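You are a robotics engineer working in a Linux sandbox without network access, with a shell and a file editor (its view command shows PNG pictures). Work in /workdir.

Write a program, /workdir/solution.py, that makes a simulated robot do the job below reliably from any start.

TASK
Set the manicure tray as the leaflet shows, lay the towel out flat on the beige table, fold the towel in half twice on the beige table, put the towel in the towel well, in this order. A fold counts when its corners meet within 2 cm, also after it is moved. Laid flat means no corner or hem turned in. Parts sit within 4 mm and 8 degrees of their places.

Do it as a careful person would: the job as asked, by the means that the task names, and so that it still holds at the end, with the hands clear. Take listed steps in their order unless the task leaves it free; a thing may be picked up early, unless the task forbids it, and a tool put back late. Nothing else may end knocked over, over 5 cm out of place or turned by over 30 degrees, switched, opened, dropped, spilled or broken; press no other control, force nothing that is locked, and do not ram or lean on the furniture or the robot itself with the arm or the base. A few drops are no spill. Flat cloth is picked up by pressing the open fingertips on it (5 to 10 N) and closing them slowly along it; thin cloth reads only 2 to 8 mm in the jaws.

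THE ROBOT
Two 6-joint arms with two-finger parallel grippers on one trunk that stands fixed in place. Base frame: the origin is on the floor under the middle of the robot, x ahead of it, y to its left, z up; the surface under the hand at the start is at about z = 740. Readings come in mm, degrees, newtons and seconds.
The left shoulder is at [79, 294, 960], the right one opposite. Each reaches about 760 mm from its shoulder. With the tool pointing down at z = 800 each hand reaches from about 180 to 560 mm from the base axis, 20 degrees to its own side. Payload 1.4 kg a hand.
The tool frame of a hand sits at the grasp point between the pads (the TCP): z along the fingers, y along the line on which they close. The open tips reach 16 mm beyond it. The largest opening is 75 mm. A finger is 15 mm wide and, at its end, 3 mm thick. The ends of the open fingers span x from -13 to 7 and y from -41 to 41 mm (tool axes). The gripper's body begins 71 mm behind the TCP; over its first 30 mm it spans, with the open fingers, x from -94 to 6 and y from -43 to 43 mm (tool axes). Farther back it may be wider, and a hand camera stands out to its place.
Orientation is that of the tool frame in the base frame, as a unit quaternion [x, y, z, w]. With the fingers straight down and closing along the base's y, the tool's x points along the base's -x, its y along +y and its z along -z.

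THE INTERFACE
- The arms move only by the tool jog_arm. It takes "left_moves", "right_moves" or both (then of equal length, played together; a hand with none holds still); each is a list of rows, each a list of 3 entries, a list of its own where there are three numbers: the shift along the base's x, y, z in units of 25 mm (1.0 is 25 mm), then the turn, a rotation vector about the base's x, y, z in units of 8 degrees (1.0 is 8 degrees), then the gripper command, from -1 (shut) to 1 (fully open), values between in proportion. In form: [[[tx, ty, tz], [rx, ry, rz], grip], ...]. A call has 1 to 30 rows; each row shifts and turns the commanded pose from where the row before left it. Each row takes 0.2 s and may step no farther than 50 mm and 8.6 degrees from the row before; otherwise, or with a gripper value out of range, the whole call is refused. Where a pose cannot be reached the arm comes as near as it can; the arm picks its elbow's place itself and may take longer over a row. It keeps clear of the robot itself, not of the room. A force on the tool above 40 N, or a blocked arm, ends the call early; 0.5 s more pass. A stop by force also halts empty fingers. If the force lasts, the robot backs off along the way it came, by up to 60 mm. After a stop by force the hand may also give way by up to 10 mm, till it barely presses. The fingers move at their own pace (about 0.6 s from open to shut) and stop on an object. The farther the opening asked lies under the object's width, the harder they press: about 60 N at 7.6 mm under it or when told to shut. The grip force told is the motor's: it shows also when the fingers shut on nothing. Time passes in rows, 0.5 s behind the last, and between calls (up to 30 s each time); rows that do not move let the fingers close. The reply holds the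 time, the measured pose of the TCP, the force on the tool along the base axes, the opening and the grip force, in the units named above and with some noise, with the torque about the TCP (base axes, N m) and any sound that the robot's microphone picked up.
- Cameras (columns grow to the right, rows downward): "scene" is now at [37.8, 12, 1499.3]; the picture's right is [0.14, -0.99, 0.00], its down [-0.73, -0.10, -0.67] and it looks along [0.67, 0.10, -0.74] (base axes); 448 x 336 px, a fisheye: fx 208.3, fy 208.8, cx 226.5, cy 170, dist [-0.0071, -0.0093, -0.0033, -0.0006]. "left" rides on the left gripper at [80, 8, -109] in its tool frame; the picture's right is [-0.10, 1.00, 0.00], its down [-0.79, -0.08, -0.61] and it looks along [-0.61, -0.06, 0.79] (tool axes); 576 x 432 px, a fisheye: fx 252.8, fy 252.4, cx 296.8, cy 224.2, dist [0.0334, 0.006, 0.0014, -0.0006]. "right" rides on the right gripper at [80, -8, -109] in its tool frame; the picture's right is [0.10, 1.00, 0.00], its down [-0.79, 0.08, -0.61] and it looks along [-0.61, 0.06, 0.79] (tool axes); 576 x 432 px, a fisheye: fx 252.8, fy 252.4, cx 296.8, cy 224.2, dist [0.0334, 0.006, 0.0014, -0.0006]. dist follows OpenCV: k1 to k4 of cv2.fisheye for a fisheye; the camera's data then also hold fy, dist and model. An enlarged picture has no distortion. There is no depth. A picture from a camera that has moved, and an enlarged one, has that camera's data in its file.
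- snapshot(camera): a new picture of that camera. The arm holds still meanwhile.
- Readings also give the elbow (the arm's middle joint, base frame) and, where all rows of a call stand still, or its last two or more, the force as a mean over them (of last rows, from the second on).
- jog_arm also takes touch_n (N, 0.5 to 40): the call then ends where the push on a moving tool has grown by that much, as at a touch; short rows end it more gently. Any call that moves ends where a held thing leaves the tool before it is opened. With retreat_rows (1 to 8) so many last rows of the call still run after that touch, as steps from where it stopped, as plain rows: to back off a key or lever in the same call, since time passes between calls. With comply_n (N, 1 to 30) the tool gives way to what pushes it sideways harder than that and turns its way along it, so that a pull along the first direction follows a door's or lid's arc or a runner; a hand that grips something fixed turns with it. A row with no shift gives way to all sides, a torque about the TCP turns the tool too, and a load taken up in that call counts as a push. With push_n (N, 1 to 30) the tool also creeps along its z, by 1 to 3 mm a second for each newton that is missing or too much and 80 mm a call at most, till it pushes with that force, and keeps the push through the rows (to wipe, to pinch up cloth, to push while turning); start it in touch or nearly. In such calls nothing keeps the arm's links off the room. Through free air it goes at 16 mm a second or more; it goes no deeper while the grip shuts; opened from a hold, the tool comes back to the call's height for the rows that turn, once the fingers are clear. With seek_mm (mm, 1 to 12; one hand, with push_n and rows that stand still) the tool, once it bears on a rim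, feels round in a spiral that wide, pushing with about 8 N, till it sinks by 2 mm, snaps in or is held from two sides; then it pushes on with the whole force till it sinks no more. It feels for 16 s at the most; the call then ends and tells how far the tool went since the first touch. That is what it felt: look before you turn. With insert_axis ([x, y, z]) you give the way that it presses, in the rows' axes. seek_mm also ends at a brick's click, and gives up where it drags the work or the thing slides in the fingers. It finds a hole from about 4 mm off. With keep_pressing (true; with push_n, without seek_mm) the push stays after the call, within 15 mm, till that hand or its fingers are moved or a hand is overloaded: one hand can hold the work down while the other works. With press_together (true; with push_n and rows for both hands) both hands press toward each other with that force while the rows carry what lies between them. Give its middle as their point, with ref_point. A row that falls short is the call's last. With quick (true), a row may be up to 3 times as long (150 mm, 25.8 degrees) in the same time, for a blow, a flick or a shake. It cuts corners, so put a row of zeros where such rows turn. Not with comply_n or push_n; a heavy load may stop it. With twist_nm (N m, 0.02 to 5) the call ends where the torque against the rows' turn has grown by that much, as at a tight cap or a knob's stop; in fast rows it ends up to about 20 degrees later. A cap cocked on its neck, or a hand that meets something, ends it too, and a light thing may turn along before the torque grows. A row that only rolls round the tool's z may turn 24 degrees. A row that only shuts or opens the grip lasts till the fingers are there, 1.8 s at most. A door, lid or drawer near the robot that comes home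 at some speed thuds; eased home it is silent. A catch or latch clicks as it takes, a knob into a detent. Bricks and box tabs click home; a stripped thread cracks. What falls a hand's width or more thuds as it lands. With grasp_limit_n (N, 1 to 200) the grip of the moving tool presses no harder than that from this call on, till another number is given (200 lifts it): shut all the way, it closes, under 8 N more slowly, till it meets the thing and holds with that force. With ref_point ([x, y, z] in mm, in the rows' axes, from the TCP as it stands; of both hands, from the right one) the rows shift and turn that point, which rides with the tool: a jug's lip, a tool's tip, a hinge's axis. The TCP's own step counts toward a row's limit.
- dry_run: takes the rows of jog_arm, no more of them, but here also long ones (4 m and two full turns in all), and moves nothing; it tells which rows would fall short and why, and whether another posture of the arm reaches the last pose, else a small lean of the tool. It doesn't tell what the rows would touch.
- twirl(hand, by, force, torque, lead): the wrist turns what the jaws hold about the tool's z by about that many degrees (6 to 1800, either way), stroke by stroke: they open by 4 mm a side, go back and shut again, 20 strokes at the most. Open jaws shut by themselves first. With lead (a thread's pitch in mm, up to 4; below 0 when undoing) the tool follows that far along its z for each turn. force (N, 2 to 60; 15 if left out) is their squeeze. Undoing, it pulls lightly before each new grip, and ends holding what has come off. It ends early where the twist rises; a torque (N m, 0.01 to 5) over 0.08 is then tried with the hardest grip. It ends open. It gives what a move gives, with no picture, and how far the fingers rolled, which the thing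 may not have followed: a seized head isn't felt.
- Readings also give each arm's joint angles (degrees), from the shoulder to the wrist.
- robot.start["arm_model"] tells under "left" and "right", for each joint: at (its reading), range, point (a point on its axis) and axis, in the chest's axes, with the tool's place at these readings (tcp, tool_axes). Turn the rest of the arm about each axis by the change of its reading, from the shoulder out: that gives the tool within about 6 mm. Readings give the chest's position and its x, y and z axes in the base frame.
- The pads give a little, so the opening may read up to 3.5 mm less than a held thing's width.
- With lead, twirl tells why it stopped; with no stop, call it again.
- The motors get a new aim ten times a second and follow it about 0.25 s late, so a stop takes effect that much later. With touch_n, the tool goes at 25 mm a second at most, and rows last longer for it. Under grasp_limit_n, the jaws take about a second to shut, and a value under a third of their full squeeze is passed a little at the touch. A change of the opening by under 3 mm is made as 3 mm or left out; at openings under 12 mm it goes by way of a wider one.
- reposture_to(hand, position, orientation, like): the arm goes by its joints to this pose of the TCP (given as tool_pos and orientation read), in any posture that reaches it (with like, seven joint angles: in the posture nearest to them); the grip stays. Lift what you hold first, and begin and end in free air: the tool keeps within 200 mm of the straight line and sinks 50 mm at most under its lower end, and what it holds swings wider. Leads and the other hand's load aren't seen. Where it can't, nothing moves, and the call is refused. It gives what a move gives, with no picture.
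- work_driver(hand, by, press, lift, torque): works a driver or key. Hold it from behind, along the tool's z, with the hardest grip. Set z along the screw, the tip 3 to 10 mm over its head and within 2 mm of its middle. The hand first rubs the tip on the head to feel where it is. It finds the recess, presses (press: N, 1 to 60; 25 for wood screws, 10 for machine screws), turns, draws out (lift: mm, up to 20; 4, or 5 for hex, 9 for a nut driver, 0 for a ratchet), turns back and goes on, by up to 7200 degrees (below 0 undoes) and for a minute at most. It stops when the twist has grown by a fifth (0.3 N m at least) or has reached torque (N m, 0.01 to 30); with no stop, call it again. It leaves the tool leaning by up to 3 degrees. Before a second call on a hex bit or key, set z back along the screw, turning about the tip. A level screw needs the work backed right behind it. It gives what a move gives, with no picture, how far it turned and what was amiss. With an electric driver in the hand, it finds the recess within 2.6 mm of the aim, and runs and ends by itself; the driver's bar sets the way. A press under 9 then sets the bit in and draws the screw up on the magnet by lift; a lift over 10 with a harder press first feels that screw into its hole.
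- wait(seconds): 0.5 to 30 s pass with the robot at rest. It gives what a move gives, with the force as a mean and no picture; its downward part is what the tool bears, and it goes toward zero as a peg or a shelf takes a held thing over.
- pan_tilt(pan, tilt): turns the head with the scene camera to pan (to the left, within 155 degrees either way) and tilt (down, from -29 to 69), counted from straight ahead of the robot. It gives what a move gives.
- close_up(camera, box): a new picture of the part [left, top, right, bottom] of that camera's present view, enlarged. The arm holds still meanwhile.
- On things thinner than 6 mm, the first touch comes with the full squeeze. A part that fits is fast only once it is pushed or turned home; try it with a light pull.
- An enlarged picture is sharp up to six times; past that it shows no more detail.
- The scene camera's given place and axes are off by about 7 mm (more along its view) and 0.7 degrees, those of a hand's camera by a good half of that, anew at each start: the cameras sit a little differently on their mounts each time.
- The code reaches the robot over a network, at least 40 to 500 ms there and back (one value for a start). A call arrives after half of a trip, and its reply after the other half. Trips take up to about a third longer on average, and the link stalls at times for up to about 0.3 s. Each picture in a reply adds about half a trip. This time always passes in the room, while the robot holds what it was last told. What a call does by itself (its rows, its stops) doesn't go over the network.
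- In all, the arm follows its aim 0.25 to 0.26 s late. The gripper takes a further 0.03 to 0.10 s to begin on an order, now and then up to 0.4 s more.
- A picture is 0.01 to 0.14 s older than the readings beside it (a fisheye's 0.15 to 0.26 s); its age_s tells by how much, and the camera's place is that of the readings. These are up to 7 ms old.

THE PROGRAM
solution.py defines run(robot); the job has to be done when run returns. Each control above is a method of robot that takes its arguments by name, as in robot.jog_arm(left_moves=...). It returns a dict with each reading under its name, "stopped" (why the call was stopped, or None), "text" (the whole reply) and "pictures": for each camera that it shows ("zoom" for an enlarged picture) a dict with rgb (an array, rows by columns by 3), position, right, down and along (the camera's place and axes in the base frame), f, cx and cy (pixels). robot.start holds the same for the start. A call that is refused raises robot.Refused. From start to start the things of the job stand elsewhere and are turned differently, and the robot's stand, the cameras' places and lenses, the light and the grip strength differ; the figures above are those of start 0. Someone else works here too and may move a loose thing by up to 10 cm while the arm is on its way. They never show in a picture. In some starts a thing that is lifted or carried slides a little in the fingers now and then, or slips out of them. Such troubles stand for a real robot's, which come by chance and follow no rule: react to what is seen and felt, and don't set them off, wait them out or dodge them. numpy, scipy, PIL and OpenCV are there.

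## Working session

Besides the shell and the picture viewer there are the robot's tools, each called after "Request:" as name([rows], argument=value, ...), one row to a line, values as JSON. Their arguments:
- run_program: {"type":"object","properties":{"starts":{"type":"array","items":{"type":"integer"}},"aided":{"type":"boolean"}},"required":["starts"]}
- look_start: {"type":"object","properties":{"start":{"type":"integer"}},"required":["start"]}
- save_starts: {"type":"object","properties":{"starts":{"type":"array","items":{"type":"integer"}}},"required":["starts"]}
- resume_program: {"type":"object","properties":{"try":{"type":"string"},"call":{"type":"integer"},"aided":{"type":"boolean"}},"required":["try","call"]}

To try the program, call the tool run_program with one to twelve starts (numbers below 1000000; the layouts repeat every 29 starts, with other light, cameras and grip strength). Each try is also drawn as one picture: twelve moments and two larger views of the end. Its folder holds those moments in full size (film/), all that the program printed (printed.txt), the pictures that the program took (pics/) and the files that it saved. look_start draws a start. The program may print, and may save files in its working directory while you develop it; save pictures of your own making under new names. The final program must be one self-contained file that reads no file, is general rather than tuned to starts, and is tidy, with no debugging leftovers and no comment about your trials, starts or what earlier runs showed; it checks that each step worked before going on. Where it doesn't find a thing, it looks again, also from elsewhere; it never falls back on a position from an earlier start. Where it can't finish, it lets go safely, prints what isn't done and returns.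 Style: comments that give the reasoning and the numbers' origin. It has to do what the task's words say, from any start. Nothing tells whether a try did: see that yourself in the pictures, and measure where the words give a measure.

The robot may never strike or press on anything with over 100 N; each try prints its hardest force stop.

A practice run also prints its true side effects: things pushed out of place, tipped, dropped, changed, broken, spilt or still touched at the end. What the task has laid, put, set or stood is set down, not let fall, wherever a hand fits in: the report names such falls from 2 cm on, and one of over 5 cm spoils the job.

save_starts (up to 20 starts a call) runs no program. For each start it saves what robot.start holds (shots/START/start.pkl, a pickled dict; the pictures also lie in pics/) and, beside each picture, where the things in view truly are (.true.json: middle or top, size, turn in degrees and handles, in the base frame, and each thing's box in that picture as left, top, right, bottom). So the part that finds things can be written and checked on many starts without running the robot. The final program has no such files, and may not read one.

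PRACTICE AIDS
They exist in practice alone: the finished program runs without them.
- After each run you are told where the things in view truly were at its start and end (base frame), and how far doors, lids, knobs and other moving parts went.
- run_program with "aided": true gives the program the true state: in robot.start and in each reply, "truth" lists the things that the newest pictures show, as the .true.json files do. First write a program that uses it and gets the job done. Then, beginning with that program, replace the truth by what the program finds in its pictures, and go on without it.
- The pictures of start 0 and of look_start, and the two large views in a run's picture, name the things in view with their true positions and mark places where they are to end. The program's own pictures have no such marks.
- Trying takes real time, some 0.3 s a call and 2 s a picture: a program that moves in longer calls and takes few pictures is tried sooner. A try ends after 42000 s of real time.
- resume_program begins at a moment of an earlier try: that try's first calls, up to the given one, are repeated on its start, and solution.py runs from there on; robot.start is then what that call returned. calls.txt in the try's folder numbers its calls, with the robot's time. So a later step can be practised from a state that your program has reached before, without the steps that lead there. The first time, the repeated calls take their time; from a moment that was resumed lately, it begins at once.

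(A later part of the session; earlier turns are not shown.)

```bash
cd /workdir && python tools/gaps.py 059 060 061; cat tools/devcloth.py
```

```text
88 +1 F1 173x273 Ts[7,6] Tm[-5,14] | F2 183x142 Ts[3,8] Tm[4,13] Bm[6,-1] z23 =13 | W 142x170 Ts[2,12] Tm[0,14] Bm[-3,-2] z20 =16
93 -1 F1 178x287 Ts[9,17] Tm[-14,27]
95 -1 F1 178x274 Ts[-1,7] Tm[-13,14] | F2 187x137 Ts[-4,7] Tm[1,4] Bm[19,-2] z21 =24 | W 139x170 Ts[-2,10] Tm[-1,6] Bm[15,0] z18 =20
97 -1 F1 174x277 Ts[5,12] Tm[-7,17] | F2 177x136 Ts[2,12] Tm[-3,2] Bm[7,-1] z22 =13 | W 141x178 Ts[4,16] Tm[-11,3] Bm[-1,-4] z21 =20
100 -1 F1 175x274 Ts[-3,10] Tm[-9,14] | F2 181x145 Ts[-4,10] Tm[1,9] Bm[9,-3] z24 =18 | W 183x140 Ts[2,14] Tm[3,11] Bm[8,-3] z22 =17
102 -1 F1 175x274 Ts[-3,10] Tm[-9,20]
104 -1 F1 177x275 Ts[-5,8] Tm[-14,18] | F2 191x138 Ts[-7,9] Tm[4,3] Bm[22,-5] z21 =31 | W 139x177 Ts[-3,10] Tm[4,1] Bm[22,-6] z20 =29
105 -1 F1 162x278 Ts[-20,10] Tm[-26,16] | F2 173x151 Ts[-19,8] Tm[-21,8] Bm[-13,-20] z59 =29 | W 144x161 Ts[6,28] Tm[-6,24] Bm[0,-4] z66 =32
107 +1 F1 173x272 Ts[0,10] Tm[-4,14] | F2 179x139 Ts[-2,10] Tm[-8,8] Bm[2,-1] z23 =13 | W 139x173 Ts[2,13] Tm[-4,8] Bm[-4,-5] z23 =18
109 -1 F1 176x283 Ts[5,17] Tm[-12,23] | F2 186x138 Ts[2,18] Tm[5,12] Bm[24,8] z23 =25 | W 137x171 Ts[4,16] Tm[6,11] Bm[24,9] z22 =25
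110 +1 F1 176x274 Ts[5,15] Tm[-6,22] | F2 177x147 Ts[4,15] Tm[0,5] Bm[-3,-11] z21 =26 | W 149x173 Ts[8,19] Tm[7,8] Bm[-2,-18] z20 =37
111 +1 F1 176x270 Ts[-3,10] Tm[-10,12] | F2 190x137 Ts[-5,10] Tm[3,13] Bm[11,2] z20 =17 | W 139x171 Ts[-1,13] Tm[-1,12] Bm[2,-1] z18 =14
118 -1 F1 175x274 Ts[4,8] Tm[-4,11] | F2 185x147 Ts[4,9] Tm[4,9] Bm[15,-10] z29 =21 | W 179x137 Ts[4,10] Tm[-5,8] Bm[1,-6] z22 =16
119 -1 F1 174x274 Ts[3,9] Tm[-7,14] | F2 180x145 Ts[1,8] Tm[-3,6] Bm[1,-8] z22 =16 | W 141x174 Ts[7,9] Tm[-5,9] Bm[1,-7] z21 =17
120 -1 F1 179x282 Ts[0,10] Tm[-16,17]
121 -1 F1 174x269 Ts[1,2] Tm[1,7] | F2 183x143 Ts[1,2] Tm[1,4] Bm[-2,-15] z23 =19 | W 178x140 Ts[1,0] Tm[3,6] Bm[-2,-17] z21 =22
123 -1 F1 174x281 Ts[8,10] Tm[-4,15] | F2 180x142 Ts[6,10] Tm[-4,3] Bm[1,2] z17 =12 | W 177x137 Ts[7,14] Tm[-3,3] Bm[0,0] z17 =16
125 -1 F1 173x272 Ts[-2,9] Tm[-3,15] | F2 176x145 Ts[0,8] Tm[-2,6] Bm[0,-8] z22 =16 | W 172x137 Ts[7,10] Tm[-6,5] Bm[-4,-11] z18 =24
127 -1 F1 174x275 Ts[2,11] Tm[-8,15] | F2 179x144 Ts[2,11] Tm[1,10] Bm[9,1] z23 =12 | W 177x139 Ts[6,11] Tm[-3,7] Bm[1,-3] z22 =14
128 -1 F1 175x270 Ts[-1,3] Tm[1,4] | F2 182x147 Ts[-1,1] Tm[-1,14] Bm[-2,-6] z22 =20 | W 171x138 Ts[1,1] Tm[-4,10] Bm[-2,-11] z19 =20
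130 -1 F1 175x275 Ts[3,9] Tm[-8,16] | F2 181x146 Ts[2,9] Tm[0,9] Bm[7,-3] z23 =13 | W 141x174 Ts[6,11] Tm[-8,8] Bm[1,-5] z22 =16
137 +1 F1 173x269 Ts[-1,-2] Tm[-2,5] | F2 182x146 Ts[-2,-2] Tm[-1,20] Bm[-1,5] z21 =22 | W 181x143 Ts[0,2] Tm[4,23] Bm[-2,8] z16 =23
141 -1 F1 176x281 Ts[7,12] Tm[-11,19] | F2 185x144 Ts[4,13] Tm[1,7] Bm[16,1] z21 =17 | W 180x141 Ts[2,14] Tm[-14,7] Bm[1,2] z34 =17
143 -1 F1 174x278 Ts[4,5] Tm[-4,8] | F2 178x145 Ts[0,5] Tm[-4,3] Bm[-1,-10] z23 =15 | W 184x139 Ts[5,9] Tm[3,7] Bm[3,-9] z22 =17
0 -1 F1 174x274 Ts[5,8] Tm[-6,12] | F2 180x144 Ts[4,7] Tm[-4,21] Bm[1,9] z22 =21 | W 143x173 Ts[5,4] Tm[-4,16] Bm[1,3] z19 =16
1 -1 F1 178x279 Ts[9,13] Tm[-15,22] | F2 185x140 Ts[9,13] Tm[2,7] Bm[16,2] z24 =16 | W 138x178 Ts[0,11] Tm[-11,4] Bm[2,-1] z18 =14
4 -1 F1 174x277 Ts[8,5] Tm[-6,9] | F2 181x149 Ts[2,5] Tm[-1,7] Bm[2,-7] z24 =14 | W 178x140 Ts[2,7] Tm[-3,10] Bm[-3,-8] z23 =18
5 +1 F1 172x272 Ts[3,4] Tm[-4,8] | F2 181x145 Ts[1,5] Tm[-2,19] Bm[-1,5] z21 =18 | W 173x142 Ts[-5,4] Tm[-12,13] Bm[-17,-1] z15 =18
6 -1 
12 -1 F1 176x272 Ts[7,6] Tm[-9,11] | F2 186x145 Ts[5,4] Tm[-1,9] Bm[5,-7] z22 =17 | W 171x139 Ts[4,4] Tm[-8,5] Bm[-2,-13] z22 =18
16 -1 F1 177x283 Ts[10,14] Tm[-14,20] | F2 188x147 Ts[8,14] Tm[6,17] Bm[22,6] z24 =22 | W 141x170 Ts[9,15] Tm[3,18] Bm[20,9] z23 =22
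19 +1 F1 174x270 Ts[5,2] Tm[-5,8] | F2 184x142 Ts[2,2] Tm[4,14] Bm[4,-3] z22 =17 | W 144x170 Ts[2,7] Tm[4,15] Bm[1,-6] z22 =21
21 +1 F1 178x269 Ts[-1,-2] Tm[-13,5] | F2 191x145 Ts[-5,-1] Tm[2,19] Bm[9,1] z22 =21 | W 183x145 Ts[-3,-1] Tm[6,24] Bm[4,1] z20 =25
23 +1 
26 +1 F1 175x269 Ts[1,-2] Tm[-8,5] | F2 182x141 Ts[-1,-3] Tm[-3,7] Bm[0,-12] z24 =19 | W 145x173 Ts[-1,4] Tm[-3,11] Bm[-4,-17] z23 =27
28 -1 
def show(robot,rig,tag,zoom=True):
    rig.overview(); t=robot.truth['towel']; c=np.array(t['own_corners'])
    if zoom:
        m=np.array(t['centre'],float); rig.close_view(m+np.array([[-200,-200,0],[200,200,0],[-200,200,0],[200,-200,0]]))
    print(tag,'call',robot.n,'t',robot.t,c.astype(int).tolist(),'open',t['lies_open'],'top',t['top_z'],'sides',np.linalg.norm(c-np.roll(c,-1,0),axis=1).astype(int))
    return np.array([mine(rig,robot,p) for p in c])
def mine(rig,robot,p):
    t=robot.truth['manicure tray']; return rz(rig.tray[2]-t['yaw'])@(np.array(p,float)-[t['centre'][0],t['centre'][1],0])+[rig.tray[0],rig.tray[1],0]
def P(*a): return np.array(a,float)
def pinch(a,xy,R,opening=38,force=5,z=757):
    g=np.r_[xy[:2],z+40]; g0=opening/37.5-1
    a.through([(g+[0,0,50],R),(g,R)],grip=g0); a.settle(g,R,mm=2,tries=2)
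    a.through([(np.r_[g[:2],z],R)],step=8,still=1)
    base=a.q+a.lag; d=a.pressing([0,0,-force])
    a._send([base+d*.5,base+d,base+d]+[base+d]*10,[g0]*3+list(np.linspace(g0,-1,8))+[-1,-1]); print('pinch',a.pose()[0],a.force,a.opening)
def load_cal(robot):
    rig=Rig(robot)
    for l,r,fix,head,tray in CALS:
        if np.linalg.norm(np.r_[l,r]-np.r_[robot.start['left_tool_pos'],robot.start['right_tool_pos']])<3:
            for a,f in zip(rig.arms.values(),fix): a.set_fix(np.array(f))
            rig.head_fix=tuple(np.array(h) for h in head); robot.pan_tilt(pan=0,tilt=60)
            rig.rest_both()
            rig.overview(); rig.set_tray(np.array(tray)); rig.find_table(); return rig
    rig.calibrate(); checkpoint(robot,'cal',rig)
    pickle.dump((robot.start['left_tool_pos'],robot.start['right_tool_pos'],[a.fix for a in rig.arms.values()],rig.head_fix,rig.tray),open('cal.pkl','wb'))
    return rig
_n=[0]
def seen(robot,T,tag,o=None):
    o=o or T.look(); t=robot.truth['towel']; c=np.array([mine(T.rig,robot,p) for p in t['own_corners']])
    print(tag,'call',robot.n,'t',int(robot.t),c.astype(int).tolist(),'open',t['lies_open'],'top',t['top_z'],'sides',np.linalg.norm(c-np.roll(c,-1,0),axis=1).astype(int),'area',int(o.area/100),'rect',o.rectangle()[2].round())
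    D=spatial.distance.pdist(c[:,:2])
    if 'fold' in tag or 'well' in tag: n=o.rectangle()[1]; print('   GAPS',D.round(),((c-c[c[:,2].argmin()])[:,:2]@np.c_[n,left_of(n)]).round().astype(int).tolist(),c[:,2].astype(int))
    im=T.plan.rgb.copy(); px=lambda p: tuple(T.plan.to_px(p).round().astype(int).tolist())
    for t in o.tips(): cv2.line(im,px(t.xy-4*t.inward),px(t.xy-16*t.inward),(0,255,0) if t.crisp else (255,255,0),2)
    for k,p in enumerate(c): cv2.circle(im,px(p),3+3*k,(255,0,0),1)
    im=np.ascontiguousarray(im.transpose(1,0,2)[::-1,::-1]); im=cv2.resize(im,None,fx=.7,fy=.7,interpolation=cv2.INTER_AREA); cv2.putText(im,tag,(3,14),0,.5,(255,255,255),1)
    _n[0]+=1; cv2.imwrite('t%02d.png'%_n[0],im[...,::-1]); pickle.dump((T.plan.rgb,T.plan.low,o.points,c),open('t%02d.pkl'%_n[0],'wb'))
    return o,c
def corners(robot,rig): return np.array([mine(rig,robot,p) for p in robot.truth['towel']['own_corners']])
def rescue(T,e):
    print(' TROUBLE',e)
    for a in (T.left,T.right):
        p,R=a.pose()
        if p[2]<1150:
            a.jaws(40)
            try: a.through([(p+40*UP,R)])
            except Trouble: pass
def true_solids(rig,robot):
    for n,t in robot.truth.items():
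        if n in ('manicure tray','towel','beige table','towel well') or 'centre' not in t: continue
        c=mine(rig,robot,t['centre']); s=np.array(t['size'])/2
        if t.get('tilt',0)>5: s[:]=s.max()
        rig.room.solids[n]=Solid(c,rz(t['yaw']),s)
    R,p=tray_pose(rig.tray)
    for n,h in dict(lotion=99,cleanser=84,block=85,file=110,cup=42,jar=44,pot=36,pusher=112).items():
        x,y,r,_=HOLES[n]; rig.room.solids['set '+n]=Solid(p+R@[x,y,6+h/2],R,[r+2,r+2,h/2],True)
def film(rig,tag):
    v=rig.overview(); im=cv2.resize(v.rgb[90:336,60:300],None,fx=1.5,fy=1.5,interpolation=cv2.INTER_CUBIC); cv2.putText(im,tag,(3,14),0,.5,(255,255,255),1)
    _n[0]+=1; cv2.imwrite('t%02d.png'%_n[0],im[...,::-1])
def fences(a,b): m=at((a[:2]+b[:2])/2,0); return (m,unit(at(a[:2]-b[:2],0))),(m,unit(at(b[:2]-a[:2],0)))
def handpic(a,tag,size=60):
    v=a.look(); p,R=a.pose(); z=a.look_closely(v,p+R[:,2]*14+np.array([[size,0,0],[-size,0,0],[0,size,0],[0,-size,0]]),0)
    im=cv2.resize(z.rgb,(380,380),interpolation=cv2.INTER_AREA); cv2.putText(im,tag,(3,14),0,.5,(255,255,255),1)
    _n[0]+=1; cv2.imwrite('t%02d.png'%_n[0],im[...,::-1])

def spy(robot,T,pics=True):
    look=T.look; H=T.hands; pinch=H.pinch; k=[0]
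    def look2(*a):
        o=look(*a); seen(robot,T,str(getattr(T,'last',None)),o); k[0]+=1; checkpoint(robot,'%d'%robot.n,T.rig); return o
    def pinch2(a,p,*args):
        w=pinch(a,p,*args); print(' pinch',a.hand,p.xy,'L',p.layers,'op',p.opening,'cost %.0f yaw %.0f tilt %.0f'%(p.cost,direction(p.R[:,1])-90,math.degrees(math.acos(min(1,-p.R[2,2])))),'->',w)
        if pics and p.layers: handpic(a,'%s L%d %.1f'%(a.hand,p.layers,w))
        return w
    T.look=look2; H.pinch=pinch2
def blockers(rig,arm,q,op=50,lim=45):
    C,r=arm_shapes(arm,[q],op); c=C[0,0]; out={n:(round((s.distance(c)-r).min()),int((s.distance(c)-r).argmin())) for n,s in list(rig.room.solids.items())+[('body%d'%k,b) for k,b in enumerate(rig.room.body)] if (s.distance(c)-r).min()<lim}
    g=gaps_between((C,r),rig.room.other_arm(arm))[0]
    if g<lim: out['arm']=round(g)
    return out
def tell_stops(rig):
    global drive
    d=drive
    def drive(plans,**k):
        try: d(plans,**k)
        except Trouble as e:
            print('  STOP',str(e)[:150],[(a.hand,a.joints().round().tolist(),blockers(rig,a,a.joints(),a.opening)) for a in rig.arms.values()]); raise
def watch(robot,T):
    H=T.hands; let_go=H.let_go; carry=H.carry; last={}
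    def carry2(ways,*a,**k):
        carry(ways,*a,**k)
        inward=a[1] if len(a)>1 else None
        for arm,w in ways.items():
            R=arm.pose()[1]; W=H.held[arm].turned(inward[arm]) if inward else R
            last[arm]='%s miss %s slant %.0f yaw %.0f'%(arm.hand[0],(H.holding(arm)-w[-1]).round().astype(int).tolist(),math.degrees(math.acos(min(1,R[2]@W[2]))),wrap(direction(R[:,1])-direction(W[:,1])))
    def let2(ways,*a,**k):
        if getattr(T,'last','') in ('first_fold','second_fold','put_in_well','lay_flat'):
            T.rig.overview(); print('  let',[last.get(x) for x in ways],[H.holding(x)[:2].round().astype(int).tolist() for x in ways],corners(robot,T.rig).round().astype(int).tolist())
        let_go(ways,*a,**k)
    H.carry=carry2; H.let_go=let2
def capped(T,N):
    look=T.look; n=[0]
    def f(*a):
        o=look(*a); n[0]+=1
        if n[0]>=N and not a: raise SystemError('cap')
        return o
    T.look=f
def slide(T,xy,vec,force,top=7,opening=40):
    a=T.left; R=tool_R(wrap(direction(vec),180),0); p=at(xy,TABLE_Z+TIP+top)
    T.rig.room.travel(a,a.inverse(p+45*UP,R),opening); a.through([(p+12*UP,R)],step=12); a.settle(p+12*UP,R,mm=1.5,tries=2)
    way=a.commands(a.solve(line([a.pose(),(p,R)],4.0))); push=a.pressing([0,0,-force])
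    drive({a:(way+[way[-1]+push*k for k in (.5,1,1)],[a.grip]*(len(way)+3))}); p0=a.pose()[0]; f0=a.force; aim=np.zeros(2); log=[]
    for _ in range(4):
        miss=vec-(a.pose()[0]-p0)[:2]
        if np.linalg.norm(miss)<1.5: break
        way=a.commands(a.solve(line([(p+at(aim,0),R),(p+at(aim+miss,0),R)],3.0)),a.inverse(p+at(aim,0),R)); aim=aim+miss
        drive({a:([q+push for q in way+way[-1:]*2],[a.grip]*(len(way)+2))}); log.append((a.pose()[0]-p0).round(1).tolist())
    here=a.pose()[0]; a.through([(here+10*UP,R),(here+45*UP,R)],step=5)
    print(' slide',xy,vec,force,'z %.1f'%(p0[2]-TABLE_Z-TIP),f0,log)
NAMES=dict(cleanser='cleanser bottle',lotion='hand lotion bottle',file='salon file',block='shine block',jar='cuticle cream jar',cup='soaking cup',pusher='cuticle pusher',pot='dappen pot')
def pack(s): return dict(view=s.view.__dict__,table=s.table,doubt=s.doubt,fingers=s.fingers and (s.fingers[0].__dict__,s.fingers[1].astype(np.uint8)))
def pose_of(t): return t and (t.p,t.R,t.quality)
def record(robot,S,keep=True):
    F=S.finder; rig=S.rig; n=[0]; cur={}
    def dump(tag,**d):
        n[0]+=1
        if keep: pickle.dump(dict(d,solids={k:v.__dict__ for k,v in rig.room.solids.items()},tray=rig.tray,front=rig.front,side=rig.side,truth=dict(robot.truth)),open('r%03d_%s.pkl'%(n[0],tag),'wb'))
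    def wrap_(o,name,f):
        g=getattr(o,name); setattr(o,name,lambda *a,**k: f(g,*a,**k))
    def vs(name,p):
        t=robot.truth[NAMES[name]]; return '%s tilt %.0f/%d q %.2f'%((p.middle-mine(rig,robot,t['centre'])).round().astype(int).tolist(),p.tilt,t['tilt'],p.quality) if p else None
    def search(g,name,sights,low,high):
        p=g(name,sights,low,high)
        if cur.get('sights') is not sights: cur['sights']=sights; dump('survey',sights=[pack(s) for s in sights],low=low,high=high)
        t=robot.truth[NAMES[name]]
        if n[0]>1 or not p or p.quality<.4 or abs(p.tilt-t['tilt'])>5 or np.linalg.norm(p.middle-mine(rig,robot,t['centre']))>9: print(' found',name,vs(name,p))
        return p
    wrap_(F,'search',search)
    def closer(g,*a): cur['close']=g(*a); return cur['close']
    wrap_(F,'closer',closer)
    def look_again(g,arm,name,s):
        before=F.parts[name]; p=None
        try: p=g(arm,name,s); return p
        finally:
            dump('pick_'+name,sight=pack(cur['close']),guess=pose_of(before),found=pose_of(p),tool=arm.pose())
            print('  look',p and '%s tilt %.0f q %.2f'%(p.middle-before.middle,p.tilt,p.quality))
    wrap_(S,'look_again',look_again)
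    def pick(g,name,m):
        cur['name']=name; z=m.part.R.T@m.pose[1]
        print(name,'t %d call %d'%(robot.t,robot.n),m.arm.hand,'cost %.0f lean %.0f width %.0f/%.0f'%(m.cost,math.degrees(math.atan2(-z[2,0],-z[2,2])),m.width,m.opening),'STOP%d'%m.goal.tilt if np.linalg.norm(m.goal.p-S.hole(name).p)>1 else ''); return g(name,m)
    wrap_(S,'pick',pick)
    for a in rig.arms.values():
        def jaws(g,o,*x,**k):
            w=g(o,*x,**k)
            if o==0 and 'name' in cur and k.get('grasp_limit_n',0)<30: print('  grip',w)
            return w
        wrap_(a,'jaws',jaws)
    def see_held(g,arm):
        before=S.held; s=g(arm); h=S.held; dump('held_'+cur['name'],sight=pack(cur['close']),guess=pose_of(before),found=pose_of(h),tool=arm.pose(),opening=arm.opening,filled=S.filled()); turn=np.degrees(rotvec(h.R@before.R.T))
        if h is before or np.linalg.norm(h.p-before.p)>2.5 or np.linalg.norm(turn)>3: print('  held op %.1f'%arm.opening,'foot',h.p-before.p,'turn',turn,'SAME' if h is before else '')
        return s
    wrap_(S,'see_held',see_held)
    def see_tray(g,sight,name):
        fit=fit_tray(sight.view,rig.tray,S.filled()+[name],near=True); R,p=sight.view.R@fit.R,sight.view.p+sight.view.R@fit.t; d=S.hole(name,(R,p)).p-S.hole(name).p
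        if fit.count<100 or fit.share<.55 or np.linalg.norm(d)>3: print('  tray n %d share %.2f'%(fit.count,fit.share),d)
        return g(sight,name)
    wrap_(S,'see_tray',see_tray)
    def lower(g,arm,p,R):
        ok=g(arm,p,R); print('  lower','P'*ok[1],arm.pose()[0]-p); return ok
    wrap_(S,'lower',lower)
    def footed(g,part,sights):
        p=g(part,sights); name=[n for n in SHAPES if SHAPES[n] is part.shape][0]
        if name=='file' or p.quality<.3:
            dump('set_'+name,sight=pack(sights[0]),guess=pose_of(part),found=pose_of(p)); t=robot.truth[NAMES[name]]
            print('   true',name,(mine(rig,robot,t['centre'])-S.hole(name).middle).round(1),t['tilt'])
        return p
    wrap_(F,'footed',footed)
def report(robot,S):
    S.rig.rest_both(); S.rig.overview(); S.rig.close_view(S.rig.tray_corners(),12); out=[]
    for n in ORDER:
        t=robot.truth[NAMES[n]]; d=mine(S.rig,robot,t['centre'])-S.hole(n).middle
        if np.linalg.norm(d)>3.5 or t['tilt']>5: out.append((n,d.round().tolist(),t['tilt']))
    print('PARTS t %d'%robot.t,'OK' if not out else out)
def fake_set(rig,robot):
    S=Setting(rig); true_solids(rig,robot); S.finder.find_board()
    for k in [k for k in rig.room.solids if k.startswith('set ') or k=='manicure board']: del rig.room.solids[k]
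    for n in ORDER: S.finder.note(n,S.hole(n))
    return S
```

```bash
cd /workdir && cat tools/comp.py; python tools/comp.py 059 060 061
```

```text
import sys,re,glob,numpy as np
np.set_printoptions(precision=0,suppress=True)
I=lambda a: str(np.round(a).astype(int).tolist()).replace(', ',',')
for d in sorted(sum((glob.glob('/workdir/runs/%s_*'%b) for b in sys.argv[1:]),[]),key=lambda d:(d.split('/')[-1][:3],int(d.split('start')[1]))):
    L=open(d+'/log.txt').read().split('\n'); flat=None; pin={}; let=None
    for l in L:
        if l.startswith('site'): side=int(re.search(r'fold (-?1)',l).group(1))
        m=re.match(r' pinch (\w+) \[ *([\d.-]+) +([\d.-]+) *\].*yaw (-?\d+) tilt (\d+) -> ([\d.]+)',l)
        if m: pin[m.group(1)]=(np.array([float(m.group(2)),float(m.group(3))]),int(m.group(4)),int(m.group(5)),m.group(6))
        m=re.match(r"  let (\[.*?'\]) (\[\[.*?\]\]) (\[\[.*\]\])",l)
        if m: let=(m.group(1),np.array(eval(m.group(2)),float),np.array(eval(m.group(3)),float))
        m=re.match(r'(\w+) call \d+ t \d+ (\[\[.*?\]\])',l)
        if not m: continue
        c=np.array(eval(m.group(2)),float)
        if m.group(1)=='first_fold' and len(let[1])==2:
            k={h:np.linalg.norm(flat[:,:2]-pin[h][0],axis=1).argmin() for h in ('right','left')}
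            def fr(a,b): v=(b-a)[:2]; v=v/np.linalg.norm(v); return np.c_[[v[1],-v[0]],v]
            A0=fr(flat[k['right']],flat[k['left']]); b={h:[j for j in range(4) if j not in k.values() and (j-k[h])%2][0] for h in k}
            A=fr(c[b['right']],c[b['left']]); s=''
            for i,h in enumerate(('right','left')):
                s+=' | %s y%d t%d %s pin%s cor%s hold%s land%s'%(h[0],pin[h][1],pin[h][2],pin[h][3],I((pin[h][0]-flat[k[h],:2])@A0),I((let[1][i]-let[2][k[h],:2])@A),I((let[1][i]-c[b[h],:2])@A),I((let[1][i]-c[k[h],:2])@A))
            print(d.split('start')[1],'%+d'%side,s)
        flat=c
88 +1  | r y88 t10 4.3 pin[41,15] cor[-1,9] hold[47,4] land[40,10] | l y-90 t10 4.1 pin[40,-13] cor[-1,-10] hold[27,-22] land[33,-8]
93 -1  | r y79 t30 4.9 pin[41,9] cor[-5,5] hold[27,22] land[42,-4] | l y-75 t0 4.1 pin[39,-18] cor[8,-22] hold[36,-7] land[27,-24]
95 -1  | r y83 t20 7.2 pin[42,12] cor[1,11] hold[33,21] land[46,6] | l y-90 t0 7.2 pin[43,-14] cor[-1,-14] hold[46,-6] land[47,-13]
97 -1  | r y85 t20 6.1 pin[43,15] cor[0,7] hold[34,21] land[41,4] | l y-81 t0 4.2 pin[45,-13] cor[5,-15] hold[38,0] land[33,-12]
100 -1  | r y77 t20 4.1 pin[40,7] cor[-1,12] hold[32,21] land[40,7] | l y-93 t0 3.9 pin[40,-16] cor[-1,-15] hold[32,-5] land[35,-15]
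102 -1  | r y-266 t20 4.3 pin[40,16] cor[-2,4] hold[32,21] land[41,1] | l y-70 t0 6.8 pin[38,-8] cor[1,-19] hold[31,-6] land[34,-16]
104 -1  | r y80 t30 3.7 pin[43,15] cor[0,9] hold[34,22] land[47,4] | l y-88 t0 4.1 pin[43,-15] cor[10,-19] hold[42,-6] land[47,-15]
105 -1  | r y88 t20 4.0 pin[43,15] cor[1,8] hold[15,20] land[41,4] | l y-90 t0 4.2 pin[44,-13] cor[2,-13] hold[19,-4] land[38,-14]
107 +1  | r y86 t10 6.4 pin[42,12] cor[-1,10] hold[39,2] land[39,12] | l y-90 t10 5.8 pin[41,-15] cor[3,-13] hold[29,-23] land[33,-9]
109 -1  | r y90 t20 3.9 pin[42,11] cor[1,-2] hold[33,19] land[46,-4] | l y-84 t0 4.0 pin[43,-14] cor[6,-19] hold[37,-1] land[32,-18]
110 +1  | r y78 t10 4.0 pin[41,17] cor[6,16] hold[47,4] land[42,19] | l y-100 t10 4.0 pin[43,-11] cor[0,-4] hold[33,-23] land[39,-1]
111 +1  | r y85 t20 4.0 pin[43,14] cor[1,9] hold[37,1] land[40,11] | l y-84 t10 5.9 pin[42,-16] cor[11,-17] hold[30,-24] land[41,-12]
118 -1  | r y85 t30 6.1 pin[43,13] cor[4,10] hold[38,18] land[41,6] | l y89 t30 3.9 pin[44,-14] cor[4,-15] hold[40,-7] land[35,-14]
119 -1  | r y84 t30 4.1 pin[41,13] cor[-2,8] hold[34,17] land[40,3] | l y-83 t10 4.1 pin[41,-14] cor[1,-17] hold[37,-6] land[33,-15]
120 -1  | r y-269 t30 6.8 pin[40,12] cor[-1,4] hold[39,20] land[55,3] | l y89 t30 4.0 pin[41,-12] cor[3,-16] hold[38,-9] land[37,-19]
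121 -1  | r y83 t30 6.7 pin[40,11] cor[3,10] hold[36,15] land[34,8] | l y89 t30 4.1 pin[42,-16] cor[1,-16] hold[38,-11] land[37,-13]
123 -1  | r y81 t38 5.9 pin[42,11] cor[4,10] hold[39,20] land[42,5] | l y73 t38 3.8 pin[45,-16] cor[6,-8] hold[47,-4] land[39,-14]
125 -1  | r y83 t38 3.9 pin[43,13] cor[1,10] hold[39,21] land[42,6] | l y-83 t20 4.2 pin[44,-14] cor[7,-20] hold[39,-8] land[40,-17]
127 -1  | r y79 t38 6.7 pin[43,14] cor[2,10] hold[39,19] land[46,4] | l y81 t30 6.1 pin[43,-14] cor[6,-14] hold[39,-4] land[37,-15]
128 -1  | r y79 t30 7.1 pin[42,13] cor[7,13] hold[36,19] land[35,15] | l y86 t30 3.7 pin[45,-13] cor[4,-16] hold[38,-8] land[39,-11]
130 -1  | r y82 t30 3.8 pin[41,11] cor[1,9] hold[37,19] land[45,3] | l y86 t30 3.8 pin[40,-16] cor[-1,-16] hold[35,-8] land[32,-16]
137 +1  | r y83 t44 5.1 pin[44,11] cor[3,6] hold[45,6] land[46,4] | l y-268 t30 3.9 pin[47,-14] cor[13,-19] hold[43,-21] land[46,-16]
141 -1  | r y78 t30 3.6 pin[43,13] cor[2,6] hold[40,18] land[51,-1] | l y89 t30 4.0 pin[43,-14] cor[5,-18] hold[40,-6] land[33,-17]
143 -1  | r y84 t44 5.4 pin[41,14] cor[2,10] hold[37,22] land[41,14] | l y76 t30 3.6 pin[40,-15] cor[1,-11] hold[37,-9] land[33,-14]
0 -1  | r y83 t30 6.8 pin[40,12] cor[0,9] hold[34,18] land[40,6] | l y77 t30 3.7 pin[41,-15] cor[0,-9] hold[40,-5] land[34,-13]
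1 -1  | r y81 t30 3.7 pin[40,9] cor[-1,7] hold[33,19] land[48,-3] | l y-82 t10 4.0 pin[41,-15] cor[2,-20] hold[41,-7] land[32,-20]
4 -1  | r y-269 t30 6.4 pin[41,13] cor[-1,2] hold[36,7] land[42,-2] | l y88 t30 3.6 pin[41,-11] cor[2,-15] hold[41,-11] land[33,-16]
5 +1  | r y88 t30 4.4 pin[42,15] cor[1,11] hold[45,5] land[42,9] | l y-268 t20 4.2 pin[42,-12] cor[3,-14] hold[34,-21] land[38,-14]
12 -1  | r y76 t30 7.3 pin[41,13] cor[5,8] hold[30,20] land[39,9] | l y89 t30 3.9 pin[41,-14] cor[-1,-16] hold[39,-7] land[32,-13]
16 -1  | r y79 t30 3.8 pin[44,11] cor[4,9] hold[33,20] land[47,0] | l y82 t20 4.2 pin[46,-14] cor[4,-14] hold[47,-3] land[37,-17]
19 +1  | r y88 t20 5.9 pin[41,13] cor[1,7] hold[47,3] land[42,5] | l y89 t10 5.0 pin[40,-16] cor[3,-17] hold[30,-23] land[35,-14]
21 +1  | r y77 t38 5.3 pin[42,12] cor[0,3] hold[42,6] land[43,4] | l y-261 t30 4.2 pin[43,-11] cor[9,-21] hold[29,-21] land[42,-16]
26 +1  | r y76 t30 6.1 pin[40,7] cor[-2,6] hold[42,5] land[41,3] | l y-79 t0 4.4 pin[39,-18] cor[9,-19] hold[29,-21] land[37,-17]
```

```bash
cd /workdir && grep -hE '^(first_fold|second_fold|lay_flat|put_in_well) call' runs/061_*/log.txt | cut -c1-150 | head -40; cat exp31.py; cat var.sh; cat src/e_arm.py | sed -n 120,290p
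```

```text
lay_flat call 84 t 170 [[264, 424, 744], [259, 171, 744], [588, 156, 747], [600, 412, 744]] open 1.0 top 750.0 sides [253 329 256 336] area 872 rect [
first_fold call 124 t 249 [[324, 445, 752], [325, 194, 749], [332, 182, 743], [319, 437, 744]] open 0.52 top 759.0 sides [251  15 255  12] area 454 re
second_fold call 144 t 281 [[320, 437, 747], [311, 451, 759], [317, 439, 765], [316, 430, 743]] open 0.28 top 776.0 sides [19 13 23  9] area 239 rect 
put_in_well call 163 t 325 [[316, -73, 753], [304, -83, 758], [317, -77, 769], [320, -78, 750]] open 0.28 top 779.0 sides [16 18 19  7] area 231 rect 
lay_flat call 83 t 170 [[265, 367, 745], [260, 115, 743], [593, 99, 748], [602, 357, 744]] open 1.0 top 750.0 sides [253 333 258 337] area 872 rect [3
first_fold call 124 t 253 [[317, 404, 751], [309, 153, 743], [325, 132, 743], [309, 390, 743]] open 0.53 top 760.0 sides [251  26 258  18] area 458 re
second_fold call 140 t 288 [[314, 397, 749], [308, 390, 763], [322, 386, 767], [306, 383, 743]] open 0.27 top 779.0 sides [16 16 29 16] area 238 rect 
put_in_well call 159 t 336 [[244, -115, 755], [250, -127, 767], [256, -114, 767], [255, -116, 749]] open 0.28 top 780.0 sides [18 14 18 12] area 227 r
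lay_flat call 100 t 188 [[265, 420, 745], [267, 165, 743], [601, 169, 749], [601, 425, 747]] open 1.0 top 749.0 sides [255 334 256 336] area 881 rect 
first_fold call 139 t 271 [[402, 431, 752], [384, 180, 747], [393, 169, 743], [395, 425, 743]] open 0.52 top 759.0 sides [252  14 256  12] area 456 re
second_fold call 155 t 299 [[396, 426, 747], [390, 431, 761], [396, 415, 765], [391, 422, 743]] open 0.27 top 778.0 sides [15 17 23  8] area 245 rect 
put_in_well call 173 t 352 [[302, 19, 753], [294, 28, 759], [286, 11, 771], [296, 19, 749]] open 0.28 top 780.0 sides [13 22 25  7] area 225 rect [171
lay_flat call 85 t 182 [[250, 443, 750], [240, 194, 743], [574, 180, 750], [579, 435, 749]] open 1.0 top 753.0 sides [249 333 255 329] area 870 rect [
first_fold call 126 t 263 [[331, 469, 755], [305, 221, 743], [319, 201, 743], [321, 455, 743]] open 0.52 top 761.0 sides [250  24 254  20] area 464 re
second_fold call 144 t 300 [[326, 462, 749], [324, 465, 763], [340, 454, 767], [318, 448, 743]] open 0.28 top 781.0 sides [14 20 32 17] area 249 rect 
put_in_well call 162 t 350 [[315, -99, 752], [314, -106, 764], [319, -87, 772], [332, -105, 749]] open 0.27 top 787.0 sides [13 21 31 18] area 226 rec
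lay_flat call 85 t 202 [[254, 392, 745], [255, 137, 744], [589, 135, 743], [592, 392, 748]] open 1.0 top 750.0 sides [255 334 257 338] area 879 rect [
first_fold call 125 t 304 [[318, 399, 750], [315, 148, 751], [310, 150, 743], [323, 407, 743]] open 0.52 top 759.0 sides [251   9 257  11] area 442 re
second_fold call 142 t 345 [[312, 145, 757], [311, 157, 748], [309, 159, 743], [313, 162, 765]] open 0.28 top 779.0 sides [15  5 22 18] area 237 rect 
put_in_well call 160 t 395 [[426, -110, 761], [418, -111, 754], [411, -112, 749], [405, -110, 771]] open 0.28 top 778.0 sides [10  8 22 23] area 234 r
lay_flat call 105 t 199 [[245, 476, 743], [223, 229, 743], [547, 191, 743], [578, 445, 747]] open 1.0 top 750.0 sides [247 326 256 333] area 857 rect 
first_fold call 146 t 285 [[346, 474, 743], [353, 224, 751], [354, 222, 743], [359, 479, 743]] open 0.5 top 760.0 sides [251   8 257  13] area 448 rec
second_fold call 166 t 324 [[354, 211, 760], [347, 231, 748], [352, 230, 743], [361, 229, 765]] open 0.28 top 781.0 sides [25  7 23 19] area 245 rect 
put_in_well call 185 t 370 [[334, 37, 761], [327, 62, 754], [330, 61, 749], [334, 60, 769]] open 0.28 top 779.0 sides [26  5 20 24] area 237 rect [183
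lay_flat call 83 t 201 [[258, 446, 748], [244, 199, 743], [577, 173, 745], [589, 429, 746]] open 1.0 top 750.0 sides [247 334 256 331] area 866 rect [
first_fold call 121 t 296 [[297, 424, 747], [318, 177, 750], [317, 175, 743], [305, 429, 743]] open 0.51 top 760.0 sides [248   7 255  10] area 443 re
second_fold call 138 t 336 [[313, 173, 761], [315, 183, 749], [316, 180, 743], [315, 192, 767]] open 0.27 top 777.0 sides [15  6 26 20] area 235 rect 
put_in_well call 156 t 385 [[451, -78, 760], [444, -77, 755], [440, -77, 749], [424, -84, 772]] open 0.28 top 779.0 sides [ 8  7 28 30] area 233 rect 
lay_flat call 86 t 177 [[244, 452, 743], [233, 202, 743], [541, 171, 743], [577, 427, 745]] open 0.98 top 758.0 sides [250 309 258 333] area 847 rect 
first_fold call 127 t 263 [[338, 477, 752], [322, 223, 747], [328, 214, 743], [330, 472, 743]] open 0.51 top 763.0 sides [254  11 258  13] area 451 re
second_fold call 145 t 294 [[330, 471, 748], [327, 473, 766], [330, 459, 767], [328, 466, 743]] open 0.27 top 775.0 sides [18 14 25  7] area 244 rect 
put_in_well call 164 t 348 [[344, -9, 754], [338, -6, 761], [339, -24, 772], [342, -16, 749]] open 0.27 top 776.0 sides [ 9 21 24  8] area 228 rect [1
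lay_flat call 101 t 181 [[276, 359, 746], [276, 108, 743], [608, 106, 750], [612, 362, 743]] open 1.0 top 750.0 sides [251 332 256 336] area 862 rect 
first_fold call 140 t 256 [[488, 346, 750], [384, 115, 750], [383, 120, 743], [495, 351, 745]] open 0.53 top 759.0 sides [252   8 256   9] area 443 re
second_fold call 160 t 288 [[375, 112, 757], [384, 123, 748], [385, 128, 743], [382, 124, 764]] open 0.28 top 779.0 sides [16  7 21 15] area 241 rect 
put_in_well call 177 t 333 [[333, -63, 757], [344, -58, 754], [350, -57, 749], [335, -48, 764]] open 0.28 top 781.0 sides [12  7 22 16] area 231 rect 
VAR=dict(slack=-3.0,order=None,drop=22.0)
def offs(robot,F,tag):
    F.rig.overview(); c=corners(robot,F.rig); A=np.c_[F.landed.ahead,F.landed.left]
    print(tag,((c[:,:2]-F.landed.origin)@A).round(1).tolist(),c[:,2].round().tolist(),[(a.hand[0],((F.hands.holding(a)[:2]-F.landed.origin)@A).round(1).tolist(),a.force.round(1).tolist()) for a in F.hands.held])
def ending(robot,F):
    hem,landed,T,H=F.hem,F.landed,F.towel,F.hands; R,L=T.right,T.left
    print(VAR,'span %.1f'%hem.span,'cmd %.1f'%(hem.across[L]-hem.across[R]))
    offs(robot,F,'before')
    if VAR['slack'] is not None:
        d=(hem.across[L]-hem.across[R]-hem.span+VAR['slack'])/2; hem.across={R:hem.across[R]+d,L:hem.across[L]-d}
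    Towel.carry_hem(T,hem,[(166,130),(104,86),(DEPTH-2,VAR['drop'])],10,1,site=landed); H.settle(); offs(robot,F,'at let')
    for group in ([[R,L]] if not VAR['order'] else [[R],[L]] if VAR['order']=='r' else [[L],[R]]):
        H.let_go({a:-landed.ahead for a in group}); offs(robot,F,'after')
    raise SystemError
def run(robot):
    robot=Counted(robot); o=restore(robot)
    try:
        if isinstance(o,Folding): return ending(robot,o)
        rig=o; rig.table=None; S=Setting(rig); S.follow_tray=lambda:None; F=Folding(S); T=F.towel; F.follow_tray(); ch=T.carry_hem; take=T.hands.carry
        def carry(*a,**k):
            if len(T.hands.held)==2 and not hasattr(F,'span'): F.span=np.linalg.norm(T.hands.holding(T.left)-T.hands.holding(T.right))
            return take(*a,**k)
        def carry_hem(hem,way,*a,site=None,**k):
            if way[-1][1]!=DROP: return ch(hem,way,*a,site=site,**k)
            hem.span=F.span; F.hem,F.landed=hem,site; checkpoint(robot,'r%d'%robot.n,F); ending(robot,F)
        T.carry_hem=carry_hem; T.hands.carry=carry
        step,args=F.choose(T.look(),[T.turn_over,T.lay_flat]); step(*args)
    except SystemError: pass
#!/bin/bash
# var.sh 'dict(...)' ck
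cd /workdir; sed -i "1s/.*/VAR=$1/" ${3:-exp31.py}; ./b.sh ${3:-exp31.py} $2

class Arm:
    """Moves one arm through true poses, making up for its reading errors and its friction."""

    def __init__(self, robot, hand):
        self.robot, self.hand, self.other = robot, hand, None
        self.set_fix(CORRECTION_START.copy())
        self.grip = 1.0
        self.load = np.zeros((0, 4))            # spheres (tool axes, radius) over what it carries
        self.command = self._read_pose(robot.start)
        self.lead = np.zeros(6)                 # how far the command leads each joint, as a share of its friction
        self.read(robot.start)
        view = View(robot.start["pictures"][hand])
        p, R = self.command
        self.mount = R.T @ (view.p - p), R.T @ view.R

    def set_fix(self, fix):
        self.fix, self.foot = fix, footing(self.hand, fix)

    def _read_pose(self, reply):
        return (np.array(reply[self.hand + "_tool_pos"], float),
                Rotation.from_quat(reply[self.hand + "_orientation"]).as_matrix())

    def read(self, reply):
        self.reply = {name: value for name, value in reply.items() if name.startswith(self.hand)}
        self.q = inverse(self.hand, *self._read_pose(reply))
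        self.lag = inverse(self.hand, *self.command) - self.q
        self.trail, self.sag = friction(self.q)
        self.opening = float(reply[self.hand + "_opening"])
        self.force = np.array(reply[self.hand + "_contact_force"], float)

    def resume(self, reply):
        """A stop of either arm leaves both commands unknown; gives the present pose as a new one."""
        self.command, self.lead = self._read_pose(reply), np.zeros(6)
        try:
            reply = self.robot.reposture_to(hand=self.hand, position=self.command[0].tolist(),
                                            orientation=list(reply[self.hand + "_orientation"]),
                                            like=list(reply[self.hand + "_joint angles"]))
        except self.robot.Refused:
            pass
        self.read(reply)

    @property
    def lean(self):
        """Which way each joint's play is taken up, from -1 to 1."""
        return np.clip((self.lag - self.sag) / (0.5 * self.trail), -1, 1)

    def joints(self):
        return corrected_joints(self.q, self.lean, self.fix)

    def forward(self, q):
        p, axes = forward(self.hand, np.asarray(q))
        return p @ self.foot[0].T + self.foot[1], self.foot[0] @ axes

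    def inverse(self, p, axes):
        return inverse(self.hand, (p - self.foot[1]) @ self.foot[0], self.foot[0].T @ axes)

    def pose(self):
        return self.forward(self.joints())

    def heading(self, p):
        return math.degrees(math.atan2(p[1] - 300.0 * SIDE[self.hand], p[0] - 60.0))

    def camera_in_tool(self, fix=None):
        fix = self.fix if fix is None else fix
        return self.mount[0] + fix[23:26], rot(np.radians(fix[26:29])) @ self.mount[1]

    def to_reading(self, q_true, lean=0.0):
        return q_true - (corrected_joints(q_true, lean, self.fix) - q_true)

    def margin(self, q):
        """Degrees left to the nearest joint limit at true joint angles, less for poses out of reach."""
        return joint_margin(q - self.fix[:6])

    def commands(self, joints, start=None):
        """Commands that lead each joint through true angles by most of its friction lag."""
        out, last = [], self.joints() if start is None else start
        for q in joints:
            moving = np.abs(q - last) > 0.04
            self.lead, last = np.where(moving, 0.85 * np.sign(q - last), self.lead), np.where(moving, q, last)
            trail, sag = friction(q)
            out.append(np.clip(self.to_reading(q, self.lead) + sag + self.lead * trail, JOINT_LOW + [1, 1, 20, 1, 1, 1], JOINT_HIGH - 1))
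        return out

    def play(self, joints, opening=None, still=1, **options):
        commands = self.commands(joints)
        commands += commands[-1:] * still
        drive({self: (commands, [self.grip if opening is None else grip_for(opening)] * len(commands))}, **options)

    def solve(self, poses):
        joints = self.inverse(*map(np.array, zip(*poses)))
        if self.margin(joints).min() < -2:
            raise NoWay("a pose on the way is out of reach")
        return list(joints)

    def through(self, poses, step=25.0, turn=6.0, opening=None, still=1, **options):
        """Straight lines from where the tool is through true poses; step is mm a row."""
        self.play(self.solve(line([self.pose()] + list(poses), step, turn)), opening, still, **options)

    def curve(self, corners, step=35.0, start=None):
        """Joint angles on straight lines in joint space, easing in and out."""
        joints, last = [], self.joints() if start is None else start
        for q in corners:
            mm, deg = pose_gap(forward(self.hand, last), forward(self.hand, q))
            n = int(1.3 * max(mm / step, deg / 7.0, np.abs(q - last).max() / 8.0)) + 1
            joints += [last + (q - last) * (k - 0.08 * math.sin(2 * math.pi * k)) for k in np.arange(1, n + 1) / n]
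            last = q
        return joints

    def swing(self, corners, opening=None, step=35.0):
        self.play(self.curve(corners, step), opening)

    def settle(self, p, R, mm=0.8, tries=5):
        """Brings the tool at rest to a true pose in free air, joint by joint."""
        want = self.solve([(p, R)])[0]
        for _ in range(tries):
            far, deg = pose_gap(self.pose(), (p, R))
            if far < mm and deg < 0.6 * mm:
                break
            miss = want - self.joints()
            # A joint that is already pulled the right way needs only the missing
            # angle; one that has to turn back must cross its dead band first.
            pull = (self.lag - self.sag) / self.trail
            there = np.abs(miss) < np.array([0.05, 0.05, 0.06, 0.12, 0.15, 0.25])
            self.lead = np.where(there, 0.7 * pull, np.where(pull * np.sign(miss) > 0.5, pull, 0.7 * np.sign(miss)))
            drive({self: ([self.q + np.where(there, 0.0, miss) + self.sag + self.lead * self.trail] * 2, [self.grip] * 2)})
        return pose_gap(self.pose(), (p, R))[0]

    def pressing(self, force):
        """How far each joint's command must run ahead to push with this force at the fingertips."""
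        q = self.joints()
        p, R = self.forward(q + np.vstack([np.zeros(6), 0.01 * np.eye(6)]))
        tips = p + R[..., 2] * TIP
        torque = (tips[1:] - tips[0]) @ np.asarray(force, float) / math.radians(0.01) / 1000
        return np.degrees(torque / STIFFNESS)

    def jaws(self, opening, rows=2, **options):
        """Sets the opening in mm while the arm holds still."""
        self.grip = grip_for(opening)
        still = [[[0, 0, 0], [0, 0, 0], self.grip]] * rows
        self.read(self.robot.jog_arm(**{self.hand + "_moves": still}, **options))
        return self.opening

    def _placed(self, pic):
        view = View(pic)
        p, R = self.pose()
        mount_p, mount_R = self.camera_in_tool()
        view.p, view.R = p + R @ mount_p, R @ mount_R
        return view

    def look(self):
        """A picture from the hand's camera, with the camera's corrected place."""
        return self._placed(self.robot.snapshot(camera=self.hand)["pictures"][self.hand])

    def look_closely(self, view, points, border=12):
        """An enlarged picture of the part of a view that holds these points."""
        box = box_around(view, points, border, 96)
        return self._placed(self.robot.close_up(camera=self.hand, box=box)["pictures"]["zoom"])


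def box_around(view, points, border, least):
    """A square box inside the picture; least is the side at which enlarging stays sharp."""
    px = view.project(points)
    low, high = px.min(0), px.max(0)
    size = np.array(view.rgb.shape[1::-1], float)
    half = min(max((high - low).max() / 2 + border, least / 2), size.min() / 2 - 1)
    middle = np.clip((low + high) / 2, half, size - half - 1)
    return [int(round(v)) for v in np.r_[middle - half, middle + half]]
```

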